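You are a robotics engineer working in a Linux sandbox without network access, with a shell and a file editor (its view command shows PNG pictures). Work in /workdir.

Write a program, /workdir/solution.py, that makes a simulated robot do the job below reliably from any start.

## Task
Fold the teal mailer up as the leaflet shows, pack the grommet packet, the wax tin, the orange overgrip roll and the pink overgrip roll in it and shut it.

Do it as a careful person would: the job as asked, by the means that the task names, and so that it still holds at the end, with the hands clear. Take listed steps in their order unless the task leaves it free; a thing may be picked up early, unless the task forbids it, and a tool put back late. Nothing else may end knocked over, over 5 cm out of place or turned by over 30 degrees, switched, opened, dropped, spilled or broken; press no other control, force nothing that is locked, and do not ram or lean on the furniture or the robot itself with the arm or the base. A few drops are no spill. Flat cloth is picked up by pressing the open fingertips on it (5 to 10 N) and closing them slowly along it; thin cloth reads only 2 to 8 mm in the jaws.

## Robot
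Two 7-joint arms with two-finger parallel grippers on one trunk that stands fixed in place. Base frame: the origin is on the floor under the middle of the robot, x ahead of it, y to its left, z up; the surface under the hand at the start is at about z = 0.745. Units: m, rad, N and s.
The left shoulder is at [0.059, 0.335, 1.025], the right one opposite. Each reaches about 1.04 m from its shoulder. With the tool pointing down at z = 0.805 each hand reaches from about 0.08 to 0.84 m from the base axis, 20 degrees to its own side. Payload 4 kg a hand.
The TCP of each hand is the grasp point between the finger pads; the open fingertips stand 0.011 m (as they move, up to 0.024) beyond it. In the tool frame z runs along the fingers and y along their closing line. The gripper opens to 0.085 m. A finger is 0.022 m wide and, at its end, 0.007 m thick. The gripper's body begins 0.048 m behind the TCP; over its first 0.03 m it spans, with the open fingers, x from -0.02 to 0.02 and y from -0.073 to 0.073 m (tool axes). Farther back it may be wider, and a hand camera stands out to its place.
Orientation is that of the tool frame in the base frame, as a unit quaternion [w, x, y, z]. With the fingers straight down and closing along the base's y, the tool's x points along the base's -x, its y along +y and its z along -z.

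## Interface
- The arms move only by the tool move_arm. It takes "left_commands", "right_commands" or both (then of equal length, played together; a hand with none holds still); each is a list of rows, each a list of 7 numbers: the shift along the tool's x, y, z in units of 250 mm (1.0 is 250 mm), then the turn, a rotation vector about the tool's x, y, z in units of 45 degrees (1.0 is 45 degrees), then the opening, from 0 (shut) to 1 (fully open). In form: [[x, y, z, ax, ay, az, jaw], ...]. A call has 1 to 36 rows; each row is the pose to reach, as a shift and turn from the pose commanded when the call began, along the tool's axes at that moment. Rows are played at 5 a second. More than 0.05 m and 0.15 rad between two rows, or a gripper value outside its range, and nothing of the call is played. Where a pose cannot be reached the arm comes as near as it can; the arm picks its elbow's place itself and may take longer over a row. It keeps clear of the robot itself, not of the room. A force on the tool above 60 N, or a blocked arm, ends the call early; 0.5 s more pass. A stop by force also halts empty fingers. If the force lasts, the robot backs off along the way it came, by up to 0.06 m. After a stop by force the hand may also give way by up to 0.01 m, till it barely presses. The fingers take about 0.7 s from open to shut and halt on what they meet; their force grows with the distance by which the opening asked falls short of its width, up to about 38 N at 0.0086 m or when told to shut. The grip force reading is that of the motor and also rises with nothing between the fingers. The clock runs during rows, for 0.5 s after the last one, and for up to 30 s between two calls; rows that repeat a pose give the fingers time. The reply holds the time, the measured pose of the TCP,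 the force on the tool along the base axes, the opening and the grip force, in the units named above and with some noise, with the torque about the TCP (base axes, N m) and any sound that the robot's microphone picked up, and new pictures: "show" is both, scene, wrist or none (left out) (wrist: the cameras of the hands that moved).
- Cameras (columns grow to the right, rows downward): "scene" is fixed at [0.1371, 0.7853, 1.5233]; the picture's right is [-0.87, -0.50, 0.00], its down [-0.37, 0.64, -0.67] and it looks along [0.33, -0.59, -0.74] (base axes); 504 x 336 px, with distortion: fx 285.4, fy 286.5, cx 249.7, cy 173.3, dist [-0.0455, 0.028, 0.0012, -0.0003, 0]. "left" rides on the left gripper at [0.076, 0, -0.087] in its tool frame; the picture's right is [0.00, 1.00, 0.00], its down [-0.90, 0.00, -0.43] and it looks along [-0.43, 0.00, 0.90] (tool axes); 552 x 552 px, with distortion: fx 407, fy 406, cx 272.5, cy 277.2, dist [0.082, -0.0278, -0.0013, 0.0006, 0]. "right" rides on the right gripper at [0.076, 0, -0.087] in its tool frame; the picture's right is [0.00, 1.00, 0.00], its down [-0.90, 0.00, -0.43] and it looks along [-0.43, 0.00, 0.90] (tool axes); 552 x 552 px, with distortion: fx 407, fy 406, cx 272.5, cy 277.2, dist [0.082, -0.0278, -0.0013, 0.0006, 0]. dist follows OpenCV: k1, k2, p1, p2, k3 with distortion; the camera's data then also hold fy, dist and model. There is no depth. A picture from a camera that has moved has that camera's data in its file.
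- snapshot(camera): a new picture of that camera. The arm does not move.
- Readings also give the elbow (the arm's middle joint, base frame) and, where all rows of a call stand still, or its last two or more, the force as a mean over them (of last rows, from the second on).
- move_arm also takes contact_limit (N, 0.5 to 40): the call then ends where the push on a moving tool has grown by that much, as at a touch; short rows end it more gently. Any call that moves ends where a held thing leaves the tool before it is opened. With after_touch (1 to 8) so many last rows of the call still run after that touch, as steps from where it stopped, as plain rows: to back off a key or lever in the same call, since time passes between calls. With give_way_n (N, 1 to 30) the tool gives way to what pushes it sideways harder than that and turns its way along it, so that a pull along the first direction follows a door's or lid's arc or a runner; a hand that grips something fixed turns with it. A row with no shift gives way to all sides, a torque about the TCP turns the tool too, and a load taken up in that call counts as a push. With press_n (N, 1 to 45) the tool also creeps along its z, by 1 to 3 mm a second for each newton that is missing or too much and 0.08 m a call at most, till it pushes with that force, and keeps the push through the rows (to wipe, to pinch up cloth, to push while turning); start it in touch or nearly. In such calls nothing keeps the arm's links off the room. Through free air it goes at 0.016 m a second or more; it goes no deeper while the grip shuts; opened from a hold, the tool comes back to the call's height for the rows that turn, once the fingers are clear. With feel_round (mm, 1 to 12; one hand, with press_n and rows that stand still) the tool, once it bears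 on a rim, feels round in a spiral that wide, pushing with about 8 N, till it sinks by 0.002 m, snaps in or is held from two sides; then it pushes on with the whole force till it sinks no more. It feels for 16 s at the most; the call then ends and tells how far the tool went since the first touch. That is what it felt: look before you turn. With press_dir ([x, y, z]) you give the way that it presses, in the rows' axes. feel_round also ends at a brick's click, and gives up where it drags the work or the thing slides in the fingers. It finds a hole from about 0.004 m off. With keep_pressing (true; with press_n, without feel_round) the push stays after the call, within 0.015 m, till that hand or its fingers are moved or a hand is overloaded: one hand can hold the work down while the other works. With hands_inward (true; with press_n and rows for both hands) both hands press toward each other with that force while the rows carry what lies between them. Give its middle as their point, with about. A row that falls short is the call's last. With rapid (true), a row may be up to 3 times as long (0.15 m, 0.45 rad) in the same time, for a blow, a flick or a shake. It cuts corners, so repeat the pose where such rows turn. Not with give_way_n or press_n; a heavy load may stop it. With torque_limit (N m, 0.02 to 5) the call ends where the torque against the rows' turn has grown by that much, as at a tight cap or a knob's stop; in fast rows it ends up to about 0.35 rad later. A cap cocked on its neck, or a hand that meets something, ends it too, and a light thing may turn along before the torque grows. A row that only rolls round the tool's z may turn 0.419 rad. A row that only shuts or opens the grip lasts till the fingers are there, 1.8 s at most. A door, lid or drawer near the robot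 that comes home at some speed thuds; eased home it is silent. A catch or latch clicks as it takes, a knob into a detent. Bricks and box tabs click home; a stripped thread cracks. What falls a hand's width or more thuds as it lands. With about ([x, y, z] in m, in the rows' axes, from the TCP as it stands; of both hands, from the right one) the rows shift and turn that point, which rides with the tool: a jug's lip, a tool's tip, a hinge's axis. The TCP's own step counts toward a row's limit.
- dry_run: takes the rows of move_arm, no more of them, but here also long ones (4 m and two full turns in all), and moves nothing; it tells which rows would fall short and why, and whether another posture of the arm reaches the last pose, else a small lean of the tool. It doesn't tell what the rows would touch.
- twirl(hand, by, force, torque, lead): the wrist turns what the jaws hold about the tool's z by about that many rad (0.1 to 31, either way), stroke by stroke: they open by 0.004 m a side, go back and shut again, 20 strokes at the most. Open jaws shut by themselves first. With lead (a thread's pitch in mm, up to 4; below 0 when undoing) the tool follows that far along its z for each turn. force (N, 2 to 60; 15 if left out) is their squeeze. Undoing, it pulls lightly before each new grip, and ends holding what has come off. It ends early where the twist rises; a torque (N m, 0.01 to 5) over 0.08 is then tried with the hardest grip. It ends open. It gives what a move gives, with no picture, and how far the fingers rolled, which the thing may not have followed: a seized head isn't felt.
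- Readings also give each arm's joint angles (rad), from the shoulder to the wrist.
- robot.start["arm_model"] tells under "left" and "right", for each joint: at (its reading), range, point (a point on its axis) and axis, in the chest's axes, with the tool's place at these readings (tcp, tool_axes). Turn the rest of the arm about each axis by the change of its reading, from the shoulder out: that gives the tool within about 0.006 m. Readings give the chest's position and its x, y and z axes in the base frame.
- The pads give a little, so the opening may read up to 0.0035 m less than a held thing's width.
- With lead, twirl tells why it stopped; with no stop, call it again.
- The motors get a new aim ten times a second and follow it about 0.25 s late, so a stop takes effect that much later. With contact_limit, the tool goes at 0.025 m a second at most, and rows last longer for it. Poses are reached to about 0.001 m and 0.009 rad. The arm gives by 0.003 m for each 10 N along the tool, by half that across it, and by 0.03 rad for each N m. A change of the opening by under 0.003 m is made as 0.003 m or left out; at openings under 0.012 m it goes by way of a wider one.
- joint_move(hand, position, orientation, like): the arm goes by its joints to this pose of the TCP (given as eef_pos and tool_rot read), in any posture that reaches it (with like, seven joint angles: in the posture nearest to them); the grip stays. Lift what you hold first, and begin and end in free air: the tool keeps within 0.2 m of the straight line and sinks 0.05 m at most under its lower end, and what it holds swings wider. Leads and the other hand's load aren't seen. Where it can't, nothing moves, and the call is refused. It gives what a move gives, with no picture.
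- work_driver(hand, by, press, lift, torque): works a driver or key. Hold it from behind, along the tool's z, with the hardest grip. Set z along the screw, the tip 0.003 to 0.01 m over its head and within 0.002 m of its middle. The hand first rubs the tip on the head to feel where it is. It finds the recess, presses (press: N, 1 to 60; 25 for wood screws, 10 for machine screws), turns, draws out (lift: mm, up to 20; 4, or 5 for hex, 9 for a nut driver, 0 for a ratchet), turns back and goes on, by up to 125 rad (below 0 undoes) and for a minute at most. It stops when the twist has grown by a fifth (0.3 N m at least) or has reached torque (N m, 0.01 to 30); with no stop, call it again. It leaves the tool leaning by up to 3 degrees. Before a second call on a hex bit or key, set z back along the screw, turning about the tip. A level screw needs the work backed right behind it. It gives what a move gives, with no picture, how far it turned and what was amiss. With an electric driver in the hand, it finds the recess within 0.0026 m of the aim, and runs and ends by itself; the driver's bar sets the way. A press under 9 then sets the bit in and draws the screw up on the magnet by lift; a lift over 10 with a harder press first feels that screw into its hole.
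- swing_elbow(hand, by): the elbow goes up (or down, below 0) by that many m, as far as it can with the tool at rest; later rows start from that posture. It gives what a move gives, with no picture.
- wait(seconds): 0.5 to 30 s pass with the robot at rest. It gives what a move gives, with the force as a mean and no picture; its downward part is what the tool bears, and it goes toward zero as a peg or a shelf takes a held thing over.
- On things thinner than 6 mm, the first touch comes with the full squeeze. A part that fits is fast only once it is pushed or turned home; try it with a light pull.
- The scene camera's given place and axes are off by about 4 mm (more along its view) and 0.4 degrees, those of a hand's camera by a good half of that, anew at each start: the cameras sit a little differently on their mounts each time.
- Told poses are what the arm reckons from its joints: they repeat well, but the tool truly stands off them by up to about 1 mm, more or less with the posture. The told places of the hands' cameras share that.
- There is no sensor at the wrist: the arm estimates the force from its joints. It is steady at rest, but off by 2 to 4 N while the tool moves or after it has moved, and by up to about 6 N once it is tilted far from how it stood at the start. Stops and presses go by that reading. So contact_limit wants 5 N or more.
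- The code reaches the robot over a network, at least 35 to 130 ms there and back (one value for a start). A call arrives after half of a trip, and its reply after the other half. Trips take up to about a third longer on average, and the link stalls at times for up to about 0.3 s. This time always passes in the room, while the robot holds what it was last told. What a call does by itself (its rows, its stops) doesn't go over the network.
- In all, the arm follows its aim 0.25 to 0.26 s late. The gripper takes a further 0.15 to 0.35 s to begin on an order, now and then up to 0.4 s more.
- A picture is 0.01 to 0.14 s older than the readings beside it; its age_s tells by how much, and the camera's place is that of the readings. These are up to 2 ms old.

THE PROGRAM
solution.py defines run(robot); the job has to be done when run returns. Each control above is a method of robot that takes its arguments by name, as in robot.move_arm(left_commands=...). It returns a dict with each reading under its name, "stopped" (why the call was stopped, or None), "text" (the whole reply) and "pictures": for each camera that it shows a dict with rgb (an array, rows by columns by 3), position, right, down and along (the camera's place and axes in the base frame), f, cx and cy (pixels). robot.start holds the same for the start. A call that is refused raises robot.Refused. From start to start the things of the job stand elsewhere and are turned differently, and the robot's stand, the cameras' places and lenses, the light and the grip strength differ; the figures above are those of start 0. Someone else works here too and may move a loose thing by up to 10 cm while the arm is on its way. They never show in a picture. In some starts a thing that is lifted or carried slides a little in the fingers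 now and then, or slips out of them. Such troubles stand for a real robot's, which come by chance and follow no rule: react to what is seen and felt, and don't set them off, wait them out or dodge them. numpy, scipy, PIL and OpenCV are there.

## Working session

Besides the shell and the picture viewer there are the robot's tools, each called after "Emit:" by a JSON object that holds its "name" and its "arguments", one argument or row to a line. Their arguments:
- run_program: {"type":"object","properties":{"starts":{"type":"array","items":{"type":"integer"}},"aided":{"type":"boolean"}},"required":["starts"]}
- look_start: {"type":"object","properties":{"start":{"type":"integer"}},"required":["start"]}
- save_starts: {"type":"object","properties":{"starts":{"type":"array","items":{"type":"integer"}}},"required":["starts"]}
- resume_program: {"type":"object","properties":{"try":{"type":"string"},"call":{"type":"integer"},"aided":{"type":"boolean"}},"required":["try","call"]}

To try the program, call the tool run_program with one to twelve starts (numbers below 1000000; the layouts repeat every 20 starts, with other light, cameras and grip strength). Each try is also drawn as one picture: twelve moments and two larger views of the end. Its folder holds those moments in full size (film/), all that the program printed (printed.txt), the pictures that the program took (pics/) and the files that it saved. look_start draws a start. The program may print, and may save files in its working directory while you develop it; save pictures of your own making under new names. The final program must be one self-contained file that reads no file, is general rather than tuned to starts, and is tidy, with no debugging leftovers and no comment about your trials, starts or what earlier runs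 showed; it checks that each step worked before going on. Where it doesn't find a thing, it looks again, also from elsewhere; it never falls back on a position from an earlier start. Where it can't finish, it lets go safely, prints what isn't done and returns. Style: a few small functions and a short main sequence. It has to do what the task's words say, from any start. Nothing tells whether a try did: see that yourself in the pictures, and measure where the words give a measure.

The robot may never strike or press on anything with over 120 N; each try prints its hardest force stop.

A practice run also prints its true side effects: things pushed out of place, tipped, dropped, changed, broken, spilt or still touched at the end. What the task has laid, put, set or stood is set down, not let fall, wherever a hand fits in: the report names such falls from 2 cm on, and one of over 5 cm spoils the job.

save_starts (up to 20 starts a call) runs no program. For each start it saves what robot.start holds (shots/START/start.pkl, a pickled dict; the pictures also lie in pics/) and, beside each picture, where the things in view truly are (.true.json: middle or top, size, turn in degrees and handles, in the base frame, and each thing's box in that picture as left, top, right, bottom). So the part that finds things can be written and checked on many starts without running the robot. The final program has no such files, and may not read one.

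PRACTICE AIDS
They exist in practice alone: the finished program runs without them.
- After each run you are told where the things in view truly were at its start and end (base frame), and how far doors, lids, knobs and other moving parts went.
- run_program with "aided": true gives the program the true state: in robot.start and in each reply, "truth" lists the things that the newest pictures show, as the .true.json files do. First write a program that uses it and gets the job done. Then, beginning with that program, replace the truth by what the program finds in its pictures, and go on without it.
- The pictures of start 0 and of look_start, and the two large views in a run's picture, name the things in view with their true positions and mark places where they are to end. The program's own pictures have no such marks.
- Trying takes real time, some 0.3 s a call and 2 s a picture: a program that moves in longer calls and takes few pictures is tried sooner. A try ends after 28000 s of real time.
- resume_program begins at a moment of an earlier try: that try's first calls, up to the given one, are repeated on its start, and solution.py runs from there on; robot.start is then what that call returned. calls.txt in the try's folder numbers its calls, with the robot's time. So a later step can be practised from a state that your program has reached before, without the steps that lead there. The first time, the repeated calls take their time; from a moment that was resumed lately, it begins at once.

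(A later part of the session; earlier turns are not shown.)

```bash
cd /workdir && cp -r src src_052
N=300 W=200 ./lg 052 '.' | sed -n '/^==look #36/,/^==look #123/p' | grep -vE "joints|look:|release|hold:" | cut -c1-170
```

```text
==look #36 t=360 cpu=0.4 TRUE x=455 y=318 yaw=-79 B=91 F=91 L=-1 lbe=81 lfe=90 lW=-4 lO=90 lT=93 lI=86 rbe=73 rfe=76 | ERR x-0.5 y-0.7 yaw+0.3 lbe+8.6 lW+10.3 lT-3.0 lI+3
#37 lift_flap:650 L[-33 -6 43] d[0.3 -0.6 -0.4] g0 F[1 -2 1] R[251 0 35] d[-0.1 0.1 0.4] g0 F[0 1 2]
#44 lift_flap:653 Lhold F[1 -6 35] R[251 0 6] d[0.3 -0.1 0.6] g0 F[-1 1 0]
#45 lift_flap:654 Lhold F[1 -6 35] R[252 0 0] d[0.5 -0.4 2.6] g0 F[4 0 5]
#46 lift_flap:656 Lhold F[1 -6 35] R[250 0 0] d[-0.3 -0 0.7] g0 F[2 0 0]
#47 lift_flap:659 Lhold F[1 -6 35] R[244 -1 0] d[4.8 -0.6 0.4] g0 F[7 -3 3]
#48 lift_flap:659 Lhold F[1 -6 35] R[244 -1 0] d[6.5 -0.6 0.5] g0 F[9 -3 3]
#49 lift_flap:667 Lhold F[0 -6 35] R[222 0 48] d[4 0.4 1.2] g0 F[6 1 3]
#50 lift_flap:668 Lhold F[1 -6 36] R[254 -1 10] d[-0.1 -0.9 -0] g0 F[1 2 0]
#51 stand_side:787 Lhold F[0 -5 36] R[137 -1 111] d[0.2 -1.2 0.3] g0 F[1 1 0]
#52 stand_side:788 Lhold F[-1 -5 35] R[245 -1 76] d[0.1 -0.8 0.6] g0 F[1 1 1]
#53 stand_side:789 Lhold F[0 -5 35] R[208 -1 34] d[-0.4 -0.7 0.5] g0 F[-1 2 -4]
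#54 stand_side:790 Lhold F[0 -5 35] R[109 0 55] d[0.2 -0.1 0.7] g0 F[0 1 -2]
#55 stand_side:791 Lhold F[0 -5 35] R[162 0 15] d[0 -0.3 0.3] g0 F[-1 2 -3]
#56 stand_side:792 Lhold F[1 -5 35] R[247 1 145] d[0.1 0.6 0.2] g0 F[0 1 -2]
==look #63 t=412 cpu=0.4 TRUE x=455 y=318 yaw=-79 B=91 F=91 L=-1 lbe=81 lfe=90 lW=-4 lO=90 lT=93 lI=86 rbe=74 rfe=77 | ERR x+0.3 y-0.1 yaw+0.3 B-2.8 lbe+8.6 lW+10.0 lT-2.
#64 stand_side:784 L[-34 -5 43] d[-0.6 0.4 -0.1] g0 F[1 -2 1] R[262 0 36] d[0 0.4 0.6] g0 F[2 0 1]
#71 stand_side:787 Lhold F[1 -7 34] R[137 0 111] d[0.1 0.2 0.1] g0 F[-1 1 0]
#72 stand_side:788 Lhold F[1 -7 34] R[245 0 75] d[-0.1 0.1 -0.1] g0 F[0 -1 0]
#73 stand_side:789 Lhold F[2 -7 34] R[209 0 33] d[0.1 0.3 -0.3] g0 F[0 0 -2]
#74 stand_side:790 Lhold F[1 -7 34] R[108 1 54] d[-0 0.6 0.3] g0 F[1 0 0]
#75 stand_side:791 Lhold F[1 -7 34] R[161 0 15] d[-0.6 0.4 0.2] g0 F[-1 0 0]
#76 stand_side:792 Lhold F[1 -7 34] R[247 0 145] d[0.7 0.1 0.2] g0 F[-1 2 -1]
==look #83 t=453 cpu=0.4 TRUE x=456 y=318 yaw=-79 B=87 F=88 L=-1 lbe=90 lfe=90 lW=-4 lO=90 lT=93 lI=86 rbe=75 rfe=78 rO=2 rT=4 rI=10 | ERR x-0.6 y-0.0 yaw+0.2 lW+9.7 lT-2
#84 stand_side:784 L[-32 -5 43] d[0.7 -0.2 -0.5] g0 F[2 0 0] R[262 0 35] d[-0.3 0.1 -0.3] g0 F[-3 2 2]
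#91 stand_side:787 Lhold F[-1 -5 33] R[136 -1 111] d[-0.4 -0.5 0.1] g0 F[1 0 1]
#92 stand_side:788 Lhold F[-1 -5 33] R[244 0 75] d[-0.6 0.2 -0] g0 F[-1 1 1]
#93 stand_side:789 Lhold F[-5 -4 32] R[220 6 37] d[11.1 5.5 3.8] g0 F[19 -1 6]
#94 stand_side:790 Lhold F[-5 -5 32] R[108 1 53] d[-0.4 0.5 -0.5] g0 F[-2 1 -2]
#95 stand_side:791 Lhold F[-5 -5 32] R[161 0 15] d[-0.6 0.3 0.3] g0 F[-1 0 1]
#96 stand_side:792 Lhold F[-5 -5 32] R[247 0 146] d[0 -0.3 0.6] g0 F[-2 3 -3]
==look #103 t=493 cpu=0.5 TRUE x=457 y=323 yaw=-78 B=87 F=88 L=-1 lbe=90 lfe=90 lW=-4 lO=90 lT=93 lI=86 rbe=76 rfe=78 rO=3 rT=4 rI=11 | ERR x-0.2 y-1.1 yaw+0.3 lW+9.4 lT-
#104 stand_side:784 L[-33 -6 43] d[0.4 -0.7 0.2] g0 F[1 -1 1] R[262 0 35] d[-0.4 0.2 -0.2] g0 F[0 1 0]
#111 stand_side:787 Lhold F[1 -7 32] R[137 0 111] d[0.8 -0.5 -0.4] g0 F[2 -1 1]
#112 stand_side:788 Lhold F[1 -7 32] R[245 -1 75] d[0.1 -0.6 0.5] g0 F[0 0 -2]
#113 stand_side:789 Lhold F[1 -7 32] R[209 0 33] d[0.4 -0.3 -0.4] g0 F[-1 1 -1]
#114 stand_side:790 Lhold F[-2 -6 32] R[109 0 54] d[0.4 0.1 0.3] g0 F[2 -1 2]
#115 stand_side:791 Lhold F[-2 -6 32] R[162 0 15] d[0.3 -0.3 -0.2] g0 F[-2 2 -2]
#116 stand_side:792 Lhold F[-2 -5 32] R[247 0 145] d[0.4 0.2 0] g0 F[2 1 -2]
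==look #123 t=533 cpu=0.4 TRUE x=458 y=325 yaw=-77 B=87 F=87 L=-1 lbe=90 lfe=90 lW=-3 lO=90 lT=93 lI=86 rbe=76 rfe=83 rO=5 rT=10 rI=16 | ERR x-0.1 y-1.1 yaw-0.2 lW+8.9 lT
```

```bash
cd /workdir && ls runs/052_start7/pics | grep -E "right.png" | tr '\n' ' '; grep -n snapshot runs/052_start7/calls.txt | tail -42 | awk '{printf "%s ", $1}'
```

```text
200_right.png 203_right.png 208_right.png 212_right.png 236_right.png 240_right.png 265_right.png 269_right.png 286_right.png 290_right.png 307_right.png 311_right.png 328_right.png 332_right.png 357_right.png 361_right.png 370_right.png 374_right.png 377_right.png 391_right.png 396_right.png 400_right.png 403_right.png 406_right.png 409_right.png 413_right.png 416_right.png 419_right.png 422_right.png 435_right.png 441_right.png 445_right.png 448_right.png 451_right.png 454_right.png 457_right.png 460_right.png 463_right.png 477_right.png 482_right.png 486_right.png 489_right.png 492_right.png 495_right.png 498_right.png 507_right.png 318:318 320:320 321:321 322:322 330:330 331:331 335:335 338:338 343:343 351:351 355:355 356:356 360:360 363:363 366:366 369:369 372:372 375:375 378:378 381:381 386:386 394:394 398:398 399:399 403:403 406:406 409:409 412:412 415:415 418:418 421:421 426:426 434:434 438:438 439:439 443:443 446:446 449:449 452:452 455:455 462:462 463:463 
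```

```bash
cd /workdir && wc -l src/*.py dev.py && cat src/1_base.py src/2_model.py
```

```text
  108 src/1_base.py
   84 src/2_model.py
  226 src/3_vision.py
  222 src/4_rig.py
  261 src/5_fold.py
  128 src/6_pack.py
   79 src/7_close.py
   75 src/8_main.py
   84 dev.py
 1267 total
"""Folds the teal mailer up, packs the four things in it and shuts it.

Lengths are in mm and angles in degrees. Hand poses are given in the mailer's frame: its origin lies
on the table under the middle of the mailer's floor, X runs to the right, Y toward the lid and Z up.
Card springs back about half of the way, so each flap is bent well past the angle it is to keep.
"""
from collections import Counter, namedtuple
from contextlib import suppress
from functools import partial
from itertools import product

import cv2
import numpy as np
from scipy.ndimage import map_coordinates
from scipy.spatial.transform import Rotation

TABLE = 745.0
LEFT, RIGHT = -1, 1
SIDE = {LEFT: "left", RIGHT: "right"}
X, Y, Z = np.eye(3)


class Setback(Exception):
    """A step did not go as it should."""


# ---------------------------------------------------------------- geometry

def sin(angle):
    return np.sin(np.radians(angle))


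def cos(angle):
    return np.cos(np.radians(angle))


def unit(vector):
    return np.asarray(vector, float) / np.linalg.norm(vector)


def about(axis, angle):
    return Rotation.from_rotvec(axis * np.radians(angle))


def swing(along, normal, angle):
    """A panel's direction and inner normal after it has been folded up by the angle."""
    return along * cos(angle) + normal * sin(angle), normal * cos(angle) - along * sin(angle)


def between(*keys, steps=4):
    """The key tuples, with evenly spaced ones put in between."""
    return [keys[0]] + [t for a, b in zip(keys, keys[1:]) for t in np.linspace(a, b, steps + 1)[1:]]


def aim(fingers, camera):
    """Tool rotation with the fingers along one direction and the camera toward another."""
    z = unit(fingers)
    x = unit(camera - z * np.dot(camera, z))
    return Rotation.from_matrix(np.column_stack([x, np.cross(z, x), z]))


def tilt(to_right, to_back, camera=-Y):
    """Fingers down, the hand leaning by these angles toward +X and +Y."""
    return aim([-sin(to_right) / cos(to_right), -sin(to_back) / cos(to_back), -1], camera)


def lean(side, backward, elevation, roll=0):
    """The hand lies out to one side of its fingertip, the camera on top."""
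    out = np.array([side * cos(backward), sin(backward), 0])
    return aim(-swing(out, Z, elevation)[0], Z) * about(Z, side * roll)


def finger_reach(gap):
    """How far the fingertips stand beyond the TCP at this opening."""
    return np.sqrt(57.15 ** 2 - (gap / 2 - 4.9) ** 2) - 32.9 + gap / 94


class Pose(namedtuple("Pose", "tip turn gap")):
    """The point between the fingertips, the tool's rotation and the opening."""

    def __new__(cls, tip, turn, gap=0.0):
        return super().__new__(cls, np.asarray(tip, float), turn, float(gap))

    def moved(self, x=0, y=0, z=0):
        return Pose(self.tip + [x, y, z], self.turn, self.gap)

    def backed(self, distance):
        return self.moved(*self.turn.apply(-distance * Z))

    def opened(self, gap):
        return Pose(self.tip, self.turn, gap)

    def toward(self, other, part):
        turn = self.turn * Rotation.from_rotvec(part * (self.turn.inv() * other.turn).as_rotvec())
        return Pose(self.tip + part * (other.tip - self.tip), turn, self.gap + part * (other.gap - self.gap))


def touching(point, normal, turn):
    """Pose in which the shut fingers just touch a face with that outward normal."""
    corners = [[a * x, b * y, -h] for a in (-1, 1) for b in (-1, 1) for x, y, h in ((11, 6.5, 0), (10, 12.5, 6))]
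    return Pose(point - normal * (turn.apply(corners) @ normal).min(), turn)


def viewing(target, distance, turn):
    """Pose from which the hand's camera sees the target in the part of the picture that is free of fingers."""
    return Pose(target + turn.apply([0.24 * distance - 76, 0, 111 - 0.97 * distance]), turn)


# ---------------------------------------------------------------- the mailer

def oblong(length, half_width):
    return [(0, -half_width), (length, -half_width), (length, half_width), (0, half_width)]


EAR = [(0, 2.5), (58, 2.5), (62, 6.5), (62, 44.5), (37, 58.5), (0, 60.5)]
WING = [(0, 2), (18.6, 8.5), (30.6, 23.5), (42.6, 41.5), (53, 59), (53, 104), (0, 122.5)]
TUCK = [(0, -87.4), (40, -87.4), (51, -81), (56.5, -68), (56.5, 68), (51, 81), (40, 87.4), (0, 87.4)]
INNER_WALL = [(0, -63.5), (61.5, -60), (61.5, 60), (0, 63.5)]
HINGES = ["back", "front", "lid", "tuck"] + [
    f"{side} {part}" for side in SIDE.values() for part in ("back ear", "front ear", "wing", "outer", "top", "inner")]


class Panel(namedtuple("Panel", "root along across normal outline")):
    """A flat piece of card: a point of its crease, its axes, the normal to the inside, and its outline."""

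    def at(self, along, across=0, inward=0):
        return self.root + along * self.along + across * self.across + inward * self.normal

    def next(self, length, angle, outline):
        """The panel that hangs on this one's far edge."""
        along, normal = swing(self.along, self.normal, angle)
        return Panel(self.at(length), along, self.across, normal, outline)

    def flap(self, across, angle, outline):
        """The panel that hangs on one of this one's side edges."""
        along, normal = swing(np.sign(across) * self.across, self.normal, angle)
        return Panel(self.at(0, across), along, self.along, normal, outline)


def end_wall(end, angle):
    """The back wall (end 1) or the front wall (end -1)."""
    return Panel(1.5 * Z, end * Y, X, Z, None).next(66.5, angle, oblong(63, 100))


def side_wall(side, outer, top, inner):
    """The outer wall, the narrow top and the inner wall of one side."""
    first = Panel(1.5 * Z, side * X, Y, Z, None).next(103.2, outer, oblong(63.1, 67.5))
    second = first.next(63.1, top, oblong(6.7, 64))
    return first, second, second.next(6.7, inner, INNER_WALL)


def lid_panel(angle, back=89):
    return end_wall(1, back).next(63, angle, oblong(129.5, 92.4))


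def tuck_panel(lid, angle):
    return lid.next(129.5, angle, TUCK)


def wing_panel(lid, side, angle):
    return lid.flap(side * 92.4, angle, WING)


def ear_panel(wall, side, angle):
    return wall.flap(side * 100, angle, EAR)


def locked(state, side):
    """Whether that side's inner wall hangs straight down from an upright outer wall."""
    outer, top, inner = (state[f"{SIDE[side]} {part}"] for part in ("outer", "top", "inner"))
    return outer > 82 and top + inner > 165


def mailer_panels(state):
    back, front = end_wall(1, state["back"]), end_wall(-1, state["front"])
    lid = lid_panel(state["lid"], state["back"])
    panels = [Panel(1.5 * Z - 66.5 * Y, Y, X, Z, oblong(133, 103.2)), back, front, lid, tuck_panel(lid, state["tuck"])]
    for side, name in SIDE.items():
        panels += [ear_panel(back, side, state[name + " back ear"]), ear_panel(front, side, state[name + " front ear"]),
                   wing_panel(lid, side, state[name + " wing"]),
                   *side_wall(side, *(state[f"{name} {part}"] for part in ("outer", "top", "inner")))]
    return panels


def mailer_shape(state):
    """The corners of all panels in the room, and the panel's normal at each."""
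    panels, turn = mailer_panels(state), about(Z, state["yaw"]).as_matrix()
    corners = np.vstack([p.root + np.dot(p.outline, [p.along, p.across]) for p in panels])
    normals = np.repeat([p.normal for p in panels], [len(p.outline) for p in panels], axis=0)
    return corners @ turn.T + [state["x"], state["y"], 0], normals @ turn.T
```

```bash
cd /workdir && cat src/3_vision.py
```

```text
# ---------------------------------------------------------------- seeing the mailer

MOUNTS = {f"{camera} camera {k}": spread for camera in SIDE.values() for k, spread in enumerate((2, 2, 3, .25, .25, .25))}
FLAT = dict.fromkeys(HINGES + list(MOUNTS), 0.0) | {"x": 410.0, "y": 220.0, "yaw": -90.0}
PLACE = {"x": 40, "y": 40, "yaw": 15}
PANEL_ENDS = np.cumsum([len(panel.outline) for panel in mailer_panels(FLAT)])


def edge_weights():
    """The matrix that turns the panels' corners into points all along their edges."""
    corners = mailer_shape(FLAT)[0]
    return np.vstack([np.linspace(a, b, int(np.linalg.norm((a - b) @ corners) / 5) + 3)[1:-1]
                      for panel in np.split(np.eye(len(corners)), PANEL_ENDS[:-1])
                      for a, b in zip(panel, np.roll(panel, 1, axis=0))])


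EDGES = edge_weights()


def disc(radius):
    return cv2.getStructuringElement(cv2.MORPH_ELLIPSE, (2 * radius + 1,) * 2)


def despeckled(mask, radius):
    return cv2.morphologyEx(np.uint8(mask), cv2.MORPH_OPEN, disc(radius)) > 0


def widened(mask, radius):
    return cv2.dilate(np.uint8(mask), disc(radius)) > 0


def edge_distance(mask):
    """Each pixel's distance from the mask's edge, negative inside. Narrow slits don't count."""
    mask = cv2.morphologyEx(np.uint8(mask), cv2.MORPH_CLOSE, disc(3))
    outside, inside = (cv2.distanceTransform(m, cv2.DIST_L2, 5) for m in (1 - mask, mask))
    return cv2.GaussianBlur(np.clip(np.where(mask, 0.5 - inside, outside - 0.5), -300, 300), (0, 0), 0.8)


def sample(image, pixels):
    return map_coordinates(image, pixels[:, ::-1].T, order=1)


def table_grey(rgb):
    """How a camera renders the grey of the table, which fills much of this picture."""
    pixels = rgb[::4, ::4].reshape(-1, 3)
    grey = pixels[(pixels.min(1) > 60) & (pixels.max(1) < 1.45 * pixels.min(1))]
    return np.float32(np.median(grey, axis=0) if len(grey) > 200 else 160)


class Picture:
    """A picture freed of distortion and cast, with its teal part and the part that no black gripper hides."""

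    def __init__(self, camera, data, grey):
        self.camera = camera
        self.place = 1000 * np.array(data["position"]) - TABLE * Z
        self.axes = np.array([data["right"], data["down"], data["along"]])
        self.lens = np.array([[data["f"], 0, data["cx"]], [0, data["fy"], data["cy"]], [0, 0, 1]])
        plain = cv2.undistort(np.float32(data["rgb"]), self.lens, np.array(data["dist"]))
        self.rgb = cv2.GaussianBlur(plain, (0, 0), 0.8) / grey
        red, green, blue = np.moveaxis(self.rgb, 2, 0)
        tint = (green + blue) / 2 - red
        self.teal = widened(despeckled(tint > 0.4 * red + 0.05, 1), 2) & (tint > cv2.dilate(tint, disc(2)) / 2)
        dark = despeckled((self.rgb.max(2) < 0.36) & ~self.teal, 2)
        dark[[0, -1]] = dark[:, [0, -1]] = True
        self.clear = ~widened(dark, 7)
        self.distance = edge_distance(self.teal)

    def mounted(self, state):
        """The camera's true place and axes."""
        error = [state.get(f"{self.camera} camera {k}", 0.0) for k in range(6)]
        return self.place + error[:3] @ self.axes, Rotation.from_rotvec(np.radians(error[3:])).as_matrix() @ self.axes

    def pixels(self, state, points):
        place, axes = self.mounted(state)
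        seen = (points - place) @ (self.lens @ axes).T
        return seen[:, :2] / np.maximum(seen[:, 2:], 20)

    def points(self, state, pixels, height):
        """Where the pixels' rays meet the level plane of that height."""
        place, axes = self.mounted(state)
        rays = np.column_stack([pixels, np.ones(len(pixels))]) @ np.linalg.inv(self.lens @ axes).T
        return place + rays * (height - place[2]) / np.minimum(rays[:, 2:], -1e-3)

    def facing(self, shape):
        """The corners of the faces that are turned to the camera; the cut edges are not teal."""
        corners, normals = shape
        return corners + 1.5 * normals * np.sign(np.sum((self.place - corners) * normals, axis=1, keepdims=True))

    def covered(self, state, shape):
        """The part of the picture that the mailer covers."""
        mask = np.zeros(self.teal.shape, np.uint8)
        for face in np.split(np.int32(np.round(16 * self.pixels(state, self.facing(shape)))), PANEL_ENDS[:-1]):
            cv2.fillPoly(mask, [face], 1, shift=4)
        return mask > 0

    def outline(self, state, shape):
        """The edge points that are seen on the mailer's outline."""
        pixels = self.pixels(state, EDGES @ self.facing(shape))
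        outside = sample(edge_distance(self.covered(state, shape)), pixels) > -1.1
        return EDGES[outside & (sample(np.float32(self.clear), pixels) > 0.99)]


def outlines(state, pictures):
    shape = mailer_shape(state)
    return {picture: picture.outline(state, shape) for picture in pictures}


def misses(state, chosen):
    """By how many pixels each chosen point of the outline misses the edge of the teal."""
    shape = mailer_shape(state)
    return np.concatenate([sample(picture.distance, picture.pixels(state, edges @ picture.facing(shape)))
                           for picture, edges in chosen.items()])


def agreement(state, pictures):
    """The part of the mailer's outline that is found in the pictures."""
    miss = misses(state, outlines(state, pictures))
    return np.sum(np.abs(miss) < 2) / max(len(miss), 50)


def cover(state, pictures):
    """How much more teal than else the mailer would cover in the pictures."""
    shape = mailer_shape(state)
    return sum(2 * p.teal[seen].sum() - seen.sum() for p in pictures for seen in [p.covered(state, shape) & p.clear])


def fit(state, pictures, spreads):
    """The nearby state that fits the pictures best. spreads names what may change, and by about how much."""
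    def changed(change):
        return state | {name: state[name] + spreads[name] * c for name, c in zip(spreads, change)}
    change, each = np.zeros(len(spreads)), np.eye(len(spreads))
    for tolerance in (20, 14, 10, 7, 5, 3.5, 2.5, 2, 1.5, 1.5):
        chosen = outlines(changed(change), pictures)
        miss = misses(changed(change), chosen)
        slopes = np.array([(misses(changed(change + 0.01 * one), chosen) - miss) / 0.01 for one in each])
        weighted = slopes / (1 + (miss / tolerance) ** 2) ** 2 / (3 * tolerance) ** 2
        change -= np.linalg.solve(weighted @ slopes.T + each, weighted @ miss + change)
    return changed(change)


def search(state, pictures, hinges=()):
    """The state that covers the teal best, of places all round this one and of all angles of the hinges named."""
    for shift, turn in ((50, 15), (20, 6)):
        state = max((state | {"x": state["x"] + shift * i, "y": state["y"] + shift * j, "yaw": state["yaw"] + turn * k}
                     for i, j, k in product(range(-3, 4), range(-3, 4), range(-2, 3))), key=lambda s: cover(s, pictures))
        for hinge in hinges:
            angles = sorted(range(0, 101, 10), key=lambda angle: abs(angle - state[hinge]))
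            state = max((state | {hinge: float(angle)} for angle in angles), key=lambda s: cover(s, pictures))
    return state


# ---------------------------------------------------------------- seeing the things

Thing = namedtuple("Thing", "name width height least zones")
GRID = np.mgrid[-44:45, -44:45]


def ring(inner, outer):
    return (np.hypot(*GRID) >= inner) & (np.hypot(*GRID) < outer)


def patch(left, right, start, end):
    return (GRID[0] >= left) & (GRID[0] <= right) & (GRID[1] >= start) & (GRID[1] <= end)


def roll(colour):
    zones = [(ring(7.5, 22), colour, 1), (ring(0, 7), colour, 0), (ring(22, 27), colour, 0)]
    return Thing(colour + " overgrip roll", 44, 26, 0.5, zones)


# A thing is known by the zones of its top: each has a colour (1) or lacks it (0). least is the likeness it needs.
PACKET = Thing("grommet packet", 40, 22, 0.6, [
    (patch(-19, 19, -29, 13), "cream", 1), (patch(-18, 18, 17, 28), "black", 1), (patch(-20, 20, -35, -31), "cream", 0),
    (patch(-25, -21, -30, 14), "cream", 0), (patch(21, 25, -30, 14), "cream", 0), (patch(-20, 20, 15, 28), "cream", 0)])
TIN = Thing("wax tin", 49, 21, 0.4, [
    (ring(0, 20), "wine", 1), *((ring(21, 24.5) & (half > 8), "gold", 1) for half in (*GRID, *-GRID))])
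THINGS = {thing.name: thing for thing in (PACKET, TIN, roll("orange"), roll("pink"))}


def colours(rgb):
    """Masks of the colours that the things and their board have. Of a colour, only the lit upper faces count."""
    red, green, blue = np.moveaxis(rgb + 0.02, 2, 0)
    reddish, yellowish, light = (red - green) / (red + green), (green - blue) / (green + blue), rgb.max(2)

    def lit(mask, part):
        return mask & (light > part * cv2.dilate(light * mask, np.ones((41, 41))))

    def unlettered(mask):
        return cv2.morphologyEx(np.uint8(mask), cv2.MORPH_CLOSE, disc(4)) > 0
    plain = (np.abs(reddish) < 0.08) & (np.abs(yellowish) < 0.09)
    return {"orange": lit((reddish > 0.2) & (yellowish > 0.22), 0.75), "pink": lit((reddish > 0.14) & (yellowish < -0.07), 0.75),
            "cream": unlettered(lit(plain & (light > 0.6), 0.84)), "black": unlettered(plain & ~lit(plain, 0.68)),
            "wine": (reddish > 0.01) & (yellowish > -0.08) & (yellowish < 0.06 + reddish / 6),
            "gold": (reddish > -0.06) & (yellowish > 0.04 + reddish / 3),
            "wood": (reddish > 0.05) & (reddish < 0.17) & (yellowish > 0.08)}


def likeness(thing, masks, yaw):
    """For each place of a plan view, how much it looks like the thing with that turn."""
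    turn, score = cv2.getRotationMatrix2D((44, 44), float(yaw), 1), 1
    for zone, colour, has in thing.zones:
        zone = cv2.warpAffine(np.float32(zone), turn, zone.shape)
        score = score * cv2.filter2D(np.float32(masks[colour] == has), -1, zone / zone.sum())
    return score


def locate(thing, picture, state, near=None):
    """The middle of the thing's underside and its turn, in the room; None if the picture does not show it."""
    middle, half = picture.points(state, [[276, 190]], 0)[0], int(0.7 * picture.place[2])
    x, y = np.mgrid[-half:half, -half:half] + middle[:2, None, None]
    plan = np.column_stack([x.ravel(), y.ravel(), np.full(x.size, thing.height + 6)])
    pixels = np.float32(picture.pixels(state, plan)).reshape(*x.shape, 2)
    masks, yaw = colours(cv2.remap(picture.rgb, pixels, None, cv2.INTER_LINEAR)), 0
    for turns in (range(0, 360, 15), range(-8, 9, 2)) if thing is PACKET else ():
        yaw = max((yaw + turn for turn in turns), key=lambda yaw: likeness(thing, masks, yaw).max())
    score = cv2.GaussianBlur(likeness(thing, masks, yaw), (0, 0), 1)
    if near is not None:
        score[np.hypot(x - near[0], y - near[1]) < 12] *= 1.6
    best = np.unravel_index(score.argmax(), score.shape)
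    if score[best] < thing.least:
        return None
    around = np.abs(np.hypot(x - x[best], y - y[best]) - 40) < 5
    base = 9 if masks["wood"][around].mean() > 0.35 else 0
    return Pose(picture.points(state, [pixels[best]], thing.height + base)[0] - thing.height * Z, about(Z, yaw))
```

```bash
cd /workdir && cat src/4_rig.py
```

```text
# ---------------------------------------------------------------- the arms

POSTURE = [-0.2, 0.5, -0.7, 1.45, 0.3, 1.4, 2.5]


class Rig:
    """Moves the hands in the mailer's frame and keeps what is known of the mailer and the cameras."""

    def __init__(self, robot):
        self.robot, self.reply = robot, robot.start
        self.state = dict(FLAT)
        self.aims = {hand: self.reading(hand) for hand in SIDE}
        self.greys = {camera: table_grey(data["rgb"]) for camera, data in robot.start["pictures"].items()}
        self.expected, self.holds, self.packed, self.attempts = {}, {}, set(), Counter()
        self.sounds, self.warned = "", False

    def to_room(self, pose):
        frame = about(Z, self.state["yaw"])
        return Pose(frame.apply(pose.tip) + [self.state["x"], self.state["y"], 0], frame * pose.turn, pose.gap)

    def to_mailer(self, pose):
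        frame = about(Z, -self.state["yaw"])
        return Pose(frame.apply(pose.tip - [self.state["x"], self.state["y"], 0]), frame * pose.turn, pose.gap)

    def reading(self, hand):
        """The hand's measured pose in the room."""
        gap = np.clip(1000 * self.reply[SIDE[hand] + "_grip_width"], 0, 85)
        turn = Rotation.from_quat(np.roll(self.reply[SIDE[hand] + "_tool_rot"], -1))
        tcp = 1000 * np.array(self.reply[SIDE[hand] + "_eef_pos"]) - TABLE * Z
        return Pose(tcp, turn, gap).backed(-finger_reach(gap))

    def measured(self, hand):
        return self.to_mailer(self.reading(hand))

    def aimed(self, hand):
        return self.to_mailer(self.aims[hand])

    def push_up(self, hand):
        return self.reply[SIDE[hand] + "_ft_force"][2]

    def give(self, hand):
        """How far the arm has yielded to what the hand presses on."""
        return np.linalg.norm(self.reading(hand).tip - self.aims[hand].tip)

    def go(self, hand, *poses, **options):
        self.together({hand: poses}, **options)

    def together(self, paths, step=30, turn=7, **options):
        """Leads the hands through their poses in step with each other, in rows of at most that shift and turn."""
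        paths = {hand: [self.aims[hand]] + [self.to_room(pose) for pose in path] for hand, path in paths.items()}
        rows = {hand: [] for hand in paths}
        for legs in zip(*(zip(path, path[1:]) for path in paths.values())):
            size = max(max(np.linalg.norm(b.tip - a.tip) / step, np.degrees((a.turn.inv() * b.turn).magnitude()) / turn,
                           np.linalg.norm(b.backed(finger_reach(b.gap)).tip - a.backed(finger_reach(a.gap)).tip) / 45)
                       for a, b in legs)
            count = max(1, int(np.ceil(size - 1e-6)))
            for hand, (a, b) in zip(paths, legs):
                rows[hand] += [a.toward(b, k / count) for k in range(1, count + 1)]
        for first in range(0, len(next(iter(rows.values()))), 36):
            self.play({hand: poses[first:first + 36] for hand, poses in rows.items()}, **options)
            if self.reply["stopped"]:
                break

    def play(self, rows, **options):
        """One call of move_arm. Any stop but a touch that was asked for is a setback."""
        def row(start, pose):
            shift = pose.backed(finger_reach(pose.gap)).tip - start.backed(finger_reach(start.gap)).tip
            return [*(start.turn.inv().apply(shift) / 250).tolist(),
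                    *((start.turn.inv() * pose.turn).as_rotvec() / (np.pi / 4)).tolist(), float(np.clip(pose.gap / 85, 0, 1))]
        commands = {SIDE[hand] + "_commands": [row(self.aims[hand], pose) for pose in poses] for hand, poses in rows.items()}
        self.reply = self.robot.move_arm(**commands, **options)
        self.sounds += str(self.reply.get("heard") or "")
        self.aims.update({hand: poses[-1] for hand, poses in rows.items()})
        short = "out of reach" in self.reply["text"]
        if self.reply["stopped"] or short:
            self.aims = {hand: self.reading(hand) for hand in SIDE}
            if short or "as much as was asked" not in self.reply["text"]:
                raise Setback(self.reply["stopped"] or "a pose was out of reach")

    def reset(self, hand, pose, like=None):
        """Goes to the pose by the joints, which also makes the commanded pose known exactly."""
        pose = self.to_room(pose).opened(self.aims[hand].gap)
        self.reply = self.robot.joint_move(
            hand=SIDE[hand], position=((pose.backed(finger_reach(pose.gap)).tip + TABLE * Z) / 1000).tolist(),
            orientation=np.roll(pose.turn.as_quat(), 1).tolist(), like=like or list(self.reply[SIDE[hand] + "_joint angles"]))
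        self.aims[hand] = self.reading(hand) if self.reply["stopped"] else pose

    def picture(self, camera):
        return Picture(camera, self.robot.snapshot(camera=camera)["pictures"][camera], self.greys[camera])


# ---------------------------------------------------------------- moves that many steps share

DOWN = tilt(0, 0)
HOME = {LEFT: viewing([0, 20, 50], 410, tilt(-26, -12, 0.6 * X - Y)), RIGHT: viewing([0, 20, 50], 410, tilt(26, -12))}


def travel(rig, paths):
    rig.together(paths, step=45, turn=8)


def pictures_from(rig, poses):
    """Brings the hands to rest at these poses and returns their cameras' pictures."""
    travel(rig, {hand: [pose] for hand, pose in poses.items()})
    for hand, pose in poses.items():
        rig.reset(hand, pose)
    return [rig.picture(SIDE[hand]) for hand in poses]


def unwind(rig):
    """Brings both arms to the posture from which the wrists can turn inward."""
    for hand in sorted(SIDE, key=lambda hand: -rig.reply[SIDE[hand] + "_joint angles"][6]):
        for x, z in ((0, 300), (-60, 360), (60, 330)):
            with suppress(rig.robot.Refused):
                rig.reset(hand, Pose([190 + 230 * hand, 30 + x, z], DOWN), POSTURE)
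                break


def survey(rig):
    """Finds the flat blank and, from its outline in several views, how the cameras sit on their mounts."""
    views = [{hand: viewing([0, 70, 0], 450, tilt(30 * hand, -6, -hand * X)) for hand in SIDE},
             {hand: viewing([0, 40, 0], 430, tilt(41 * hand, -7, -hand * X - 0.4 * Y)) for hand in SIDE}, HOME]
    unwind(rig)
    for _ in range(3):
        pictures = []
        for poses in views:
            pictures += pictures_from(rig, poses)
            if poses is views[0] or agreement(rig.state, pictures) < 0.3:
                rig.state = fit(search(rig.state, pictures), pictures, PLACE)
        rig.state = fit(rig.state, pictures, PLACE | MOUNTS)
        if min(agreement(rig.state, [picture]) for picture in pictures) > 0.75:
            return
    raise Setback("the flat mailer is not to be seen")


def best_fit(guesses, pictures, hinges):
    """Fits the guesses as they are; failing that, at other places, and then also with other angles of these hinges."""
    spreads, fits = PLACE | dict.fromkeys(HINGES, 1.5) | dict.fromkeys(hinges, 10), []
    for searched in (None, (), hinges):
        fits += [fit(guess if searched is None else search(guess, pictures, searched), pictures, spreads) for guess in guesses]
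        best = max(fits, key=lambda state: agreement(state, pictures))
        if agreement(best, pictures) > 0.8:
            break
    return best


def look(rig):
    """Measures the mailer's place and angles from the home poses, starting from what the last step should have done."""
    hinges = [name for name in HINGES if name in rig.expected and "ear" not in name]
    guesses = [rig.state | rig.expected, rig.state]
    rig.state, rig.expected = guesses[0], {}
    for _ in range(3):
        pictures = pictures_from(rig, HOME)
        best = best_fit(guesses, pictures, hinges)
        shift = np.hypot(best["x"] - rig.state["x"], best["y"] - rig.state["y"])
        rig.state, guesses = best, [best]
        if agreement(best, pictures) > 0.6 and shift < 60:
            return
    raise Setback("the mailer is not to be seen as it should be")


def check_place(rig):
    """A last look before touching the mailer, in case it has been moved. It never warns twice running."""
    pictures = [rig.picture(camera) for camera in ("scene", *SIDE.values())]
    found = search(rig.state, pictures)
    gain = (cover(found, pictures) - cover(rig.state, pictures)) / (1 + sum(picture.teal.sum() for picture in pictures))
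    rig.warned = not rig.warned and gain > 0.05 and np.hypot(found["x"] - rig.state["x"], found["y"] - rig.state["y"]) > 15
    if rig.warned:
        rig.expected = {name: found[name] for name in PLACE}
        raise Setback("the mailer seems to have been moved")


def hold(rig, hand, pose, force, slant=0.25):
    """Holds the mailer down: the shut fingers are aimed as far into it as gives the force."""
    rig.go(hand, pose.moved(z=12), pose.moved(z=7), pose.moved(z=2))
    free, way, depth = rig.push_up(hand), unit(-slant * pose.turn.apply(Z) * [1, 1, 0] - Z), 9
    rig.holds[hand] = pose
    for _ in range(4):
        rig.go(hand, *[pose.moved(*depth * way)] * 2, step=3)
        felt = rig.push_up(hand) - free
        last, depth = depth, min(32, 2 + (depth - 2) * min(2.6, force / max(felt, 1)))
        if abs(felt - force) < 0.11 * force or depth == last:
            break
    if felt < force / 2:
        raise Setback("the holding hand met nothing")


def release(rig, hand):
    pose = rig.holds.pop(hand, rig.aimed(hand))
    rig.go(hand, pose, pose.moved(z=10), step=8)
    travel(rig, {hand: [pose.backed(50).moved(z=50)]})


def on_floor(side, x=33, y=-5, backward=0, elevation=62):
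    """Where a hand holds the mailer's floor, leaning out to its own side."""
    return touching(np.array([side * x, y, 3]), Z, lean(side, backward, elevation))


def above(pose):
    return [pose.backed(70).moved(z=70), pose.moved(z=35)]


def pinch(rig, paths):
    """Leads the open fingers along the paths and shuts them on the card."""
    rig.together(paths, step=15)
    rig.together({hand: [path[-1].opened(0)] * 2 for hand, path in paths.items()})
    if not all(0.6 < rig.measured(hand).gap < 14 for hand in paths):
        raise Setback("the fingers missed the card")


def back_off(rig):
    """Lets go of whatever is touched and draws both hands back."""
    for hand in SIDE:
        pose = rig.measured(hand)
        if pose.tip[2] < 260:
            pose = pose.opened(pose.gap if hand in rig.holds else min(85, pose.gap + 14))
            for goal in (pose, pose.backed(70), pose.backed(90).moved(z=60)):
                with suppress(Setback):
                    rig.go(hand, goal, goal, step=15)
    rig.holds = {}
```

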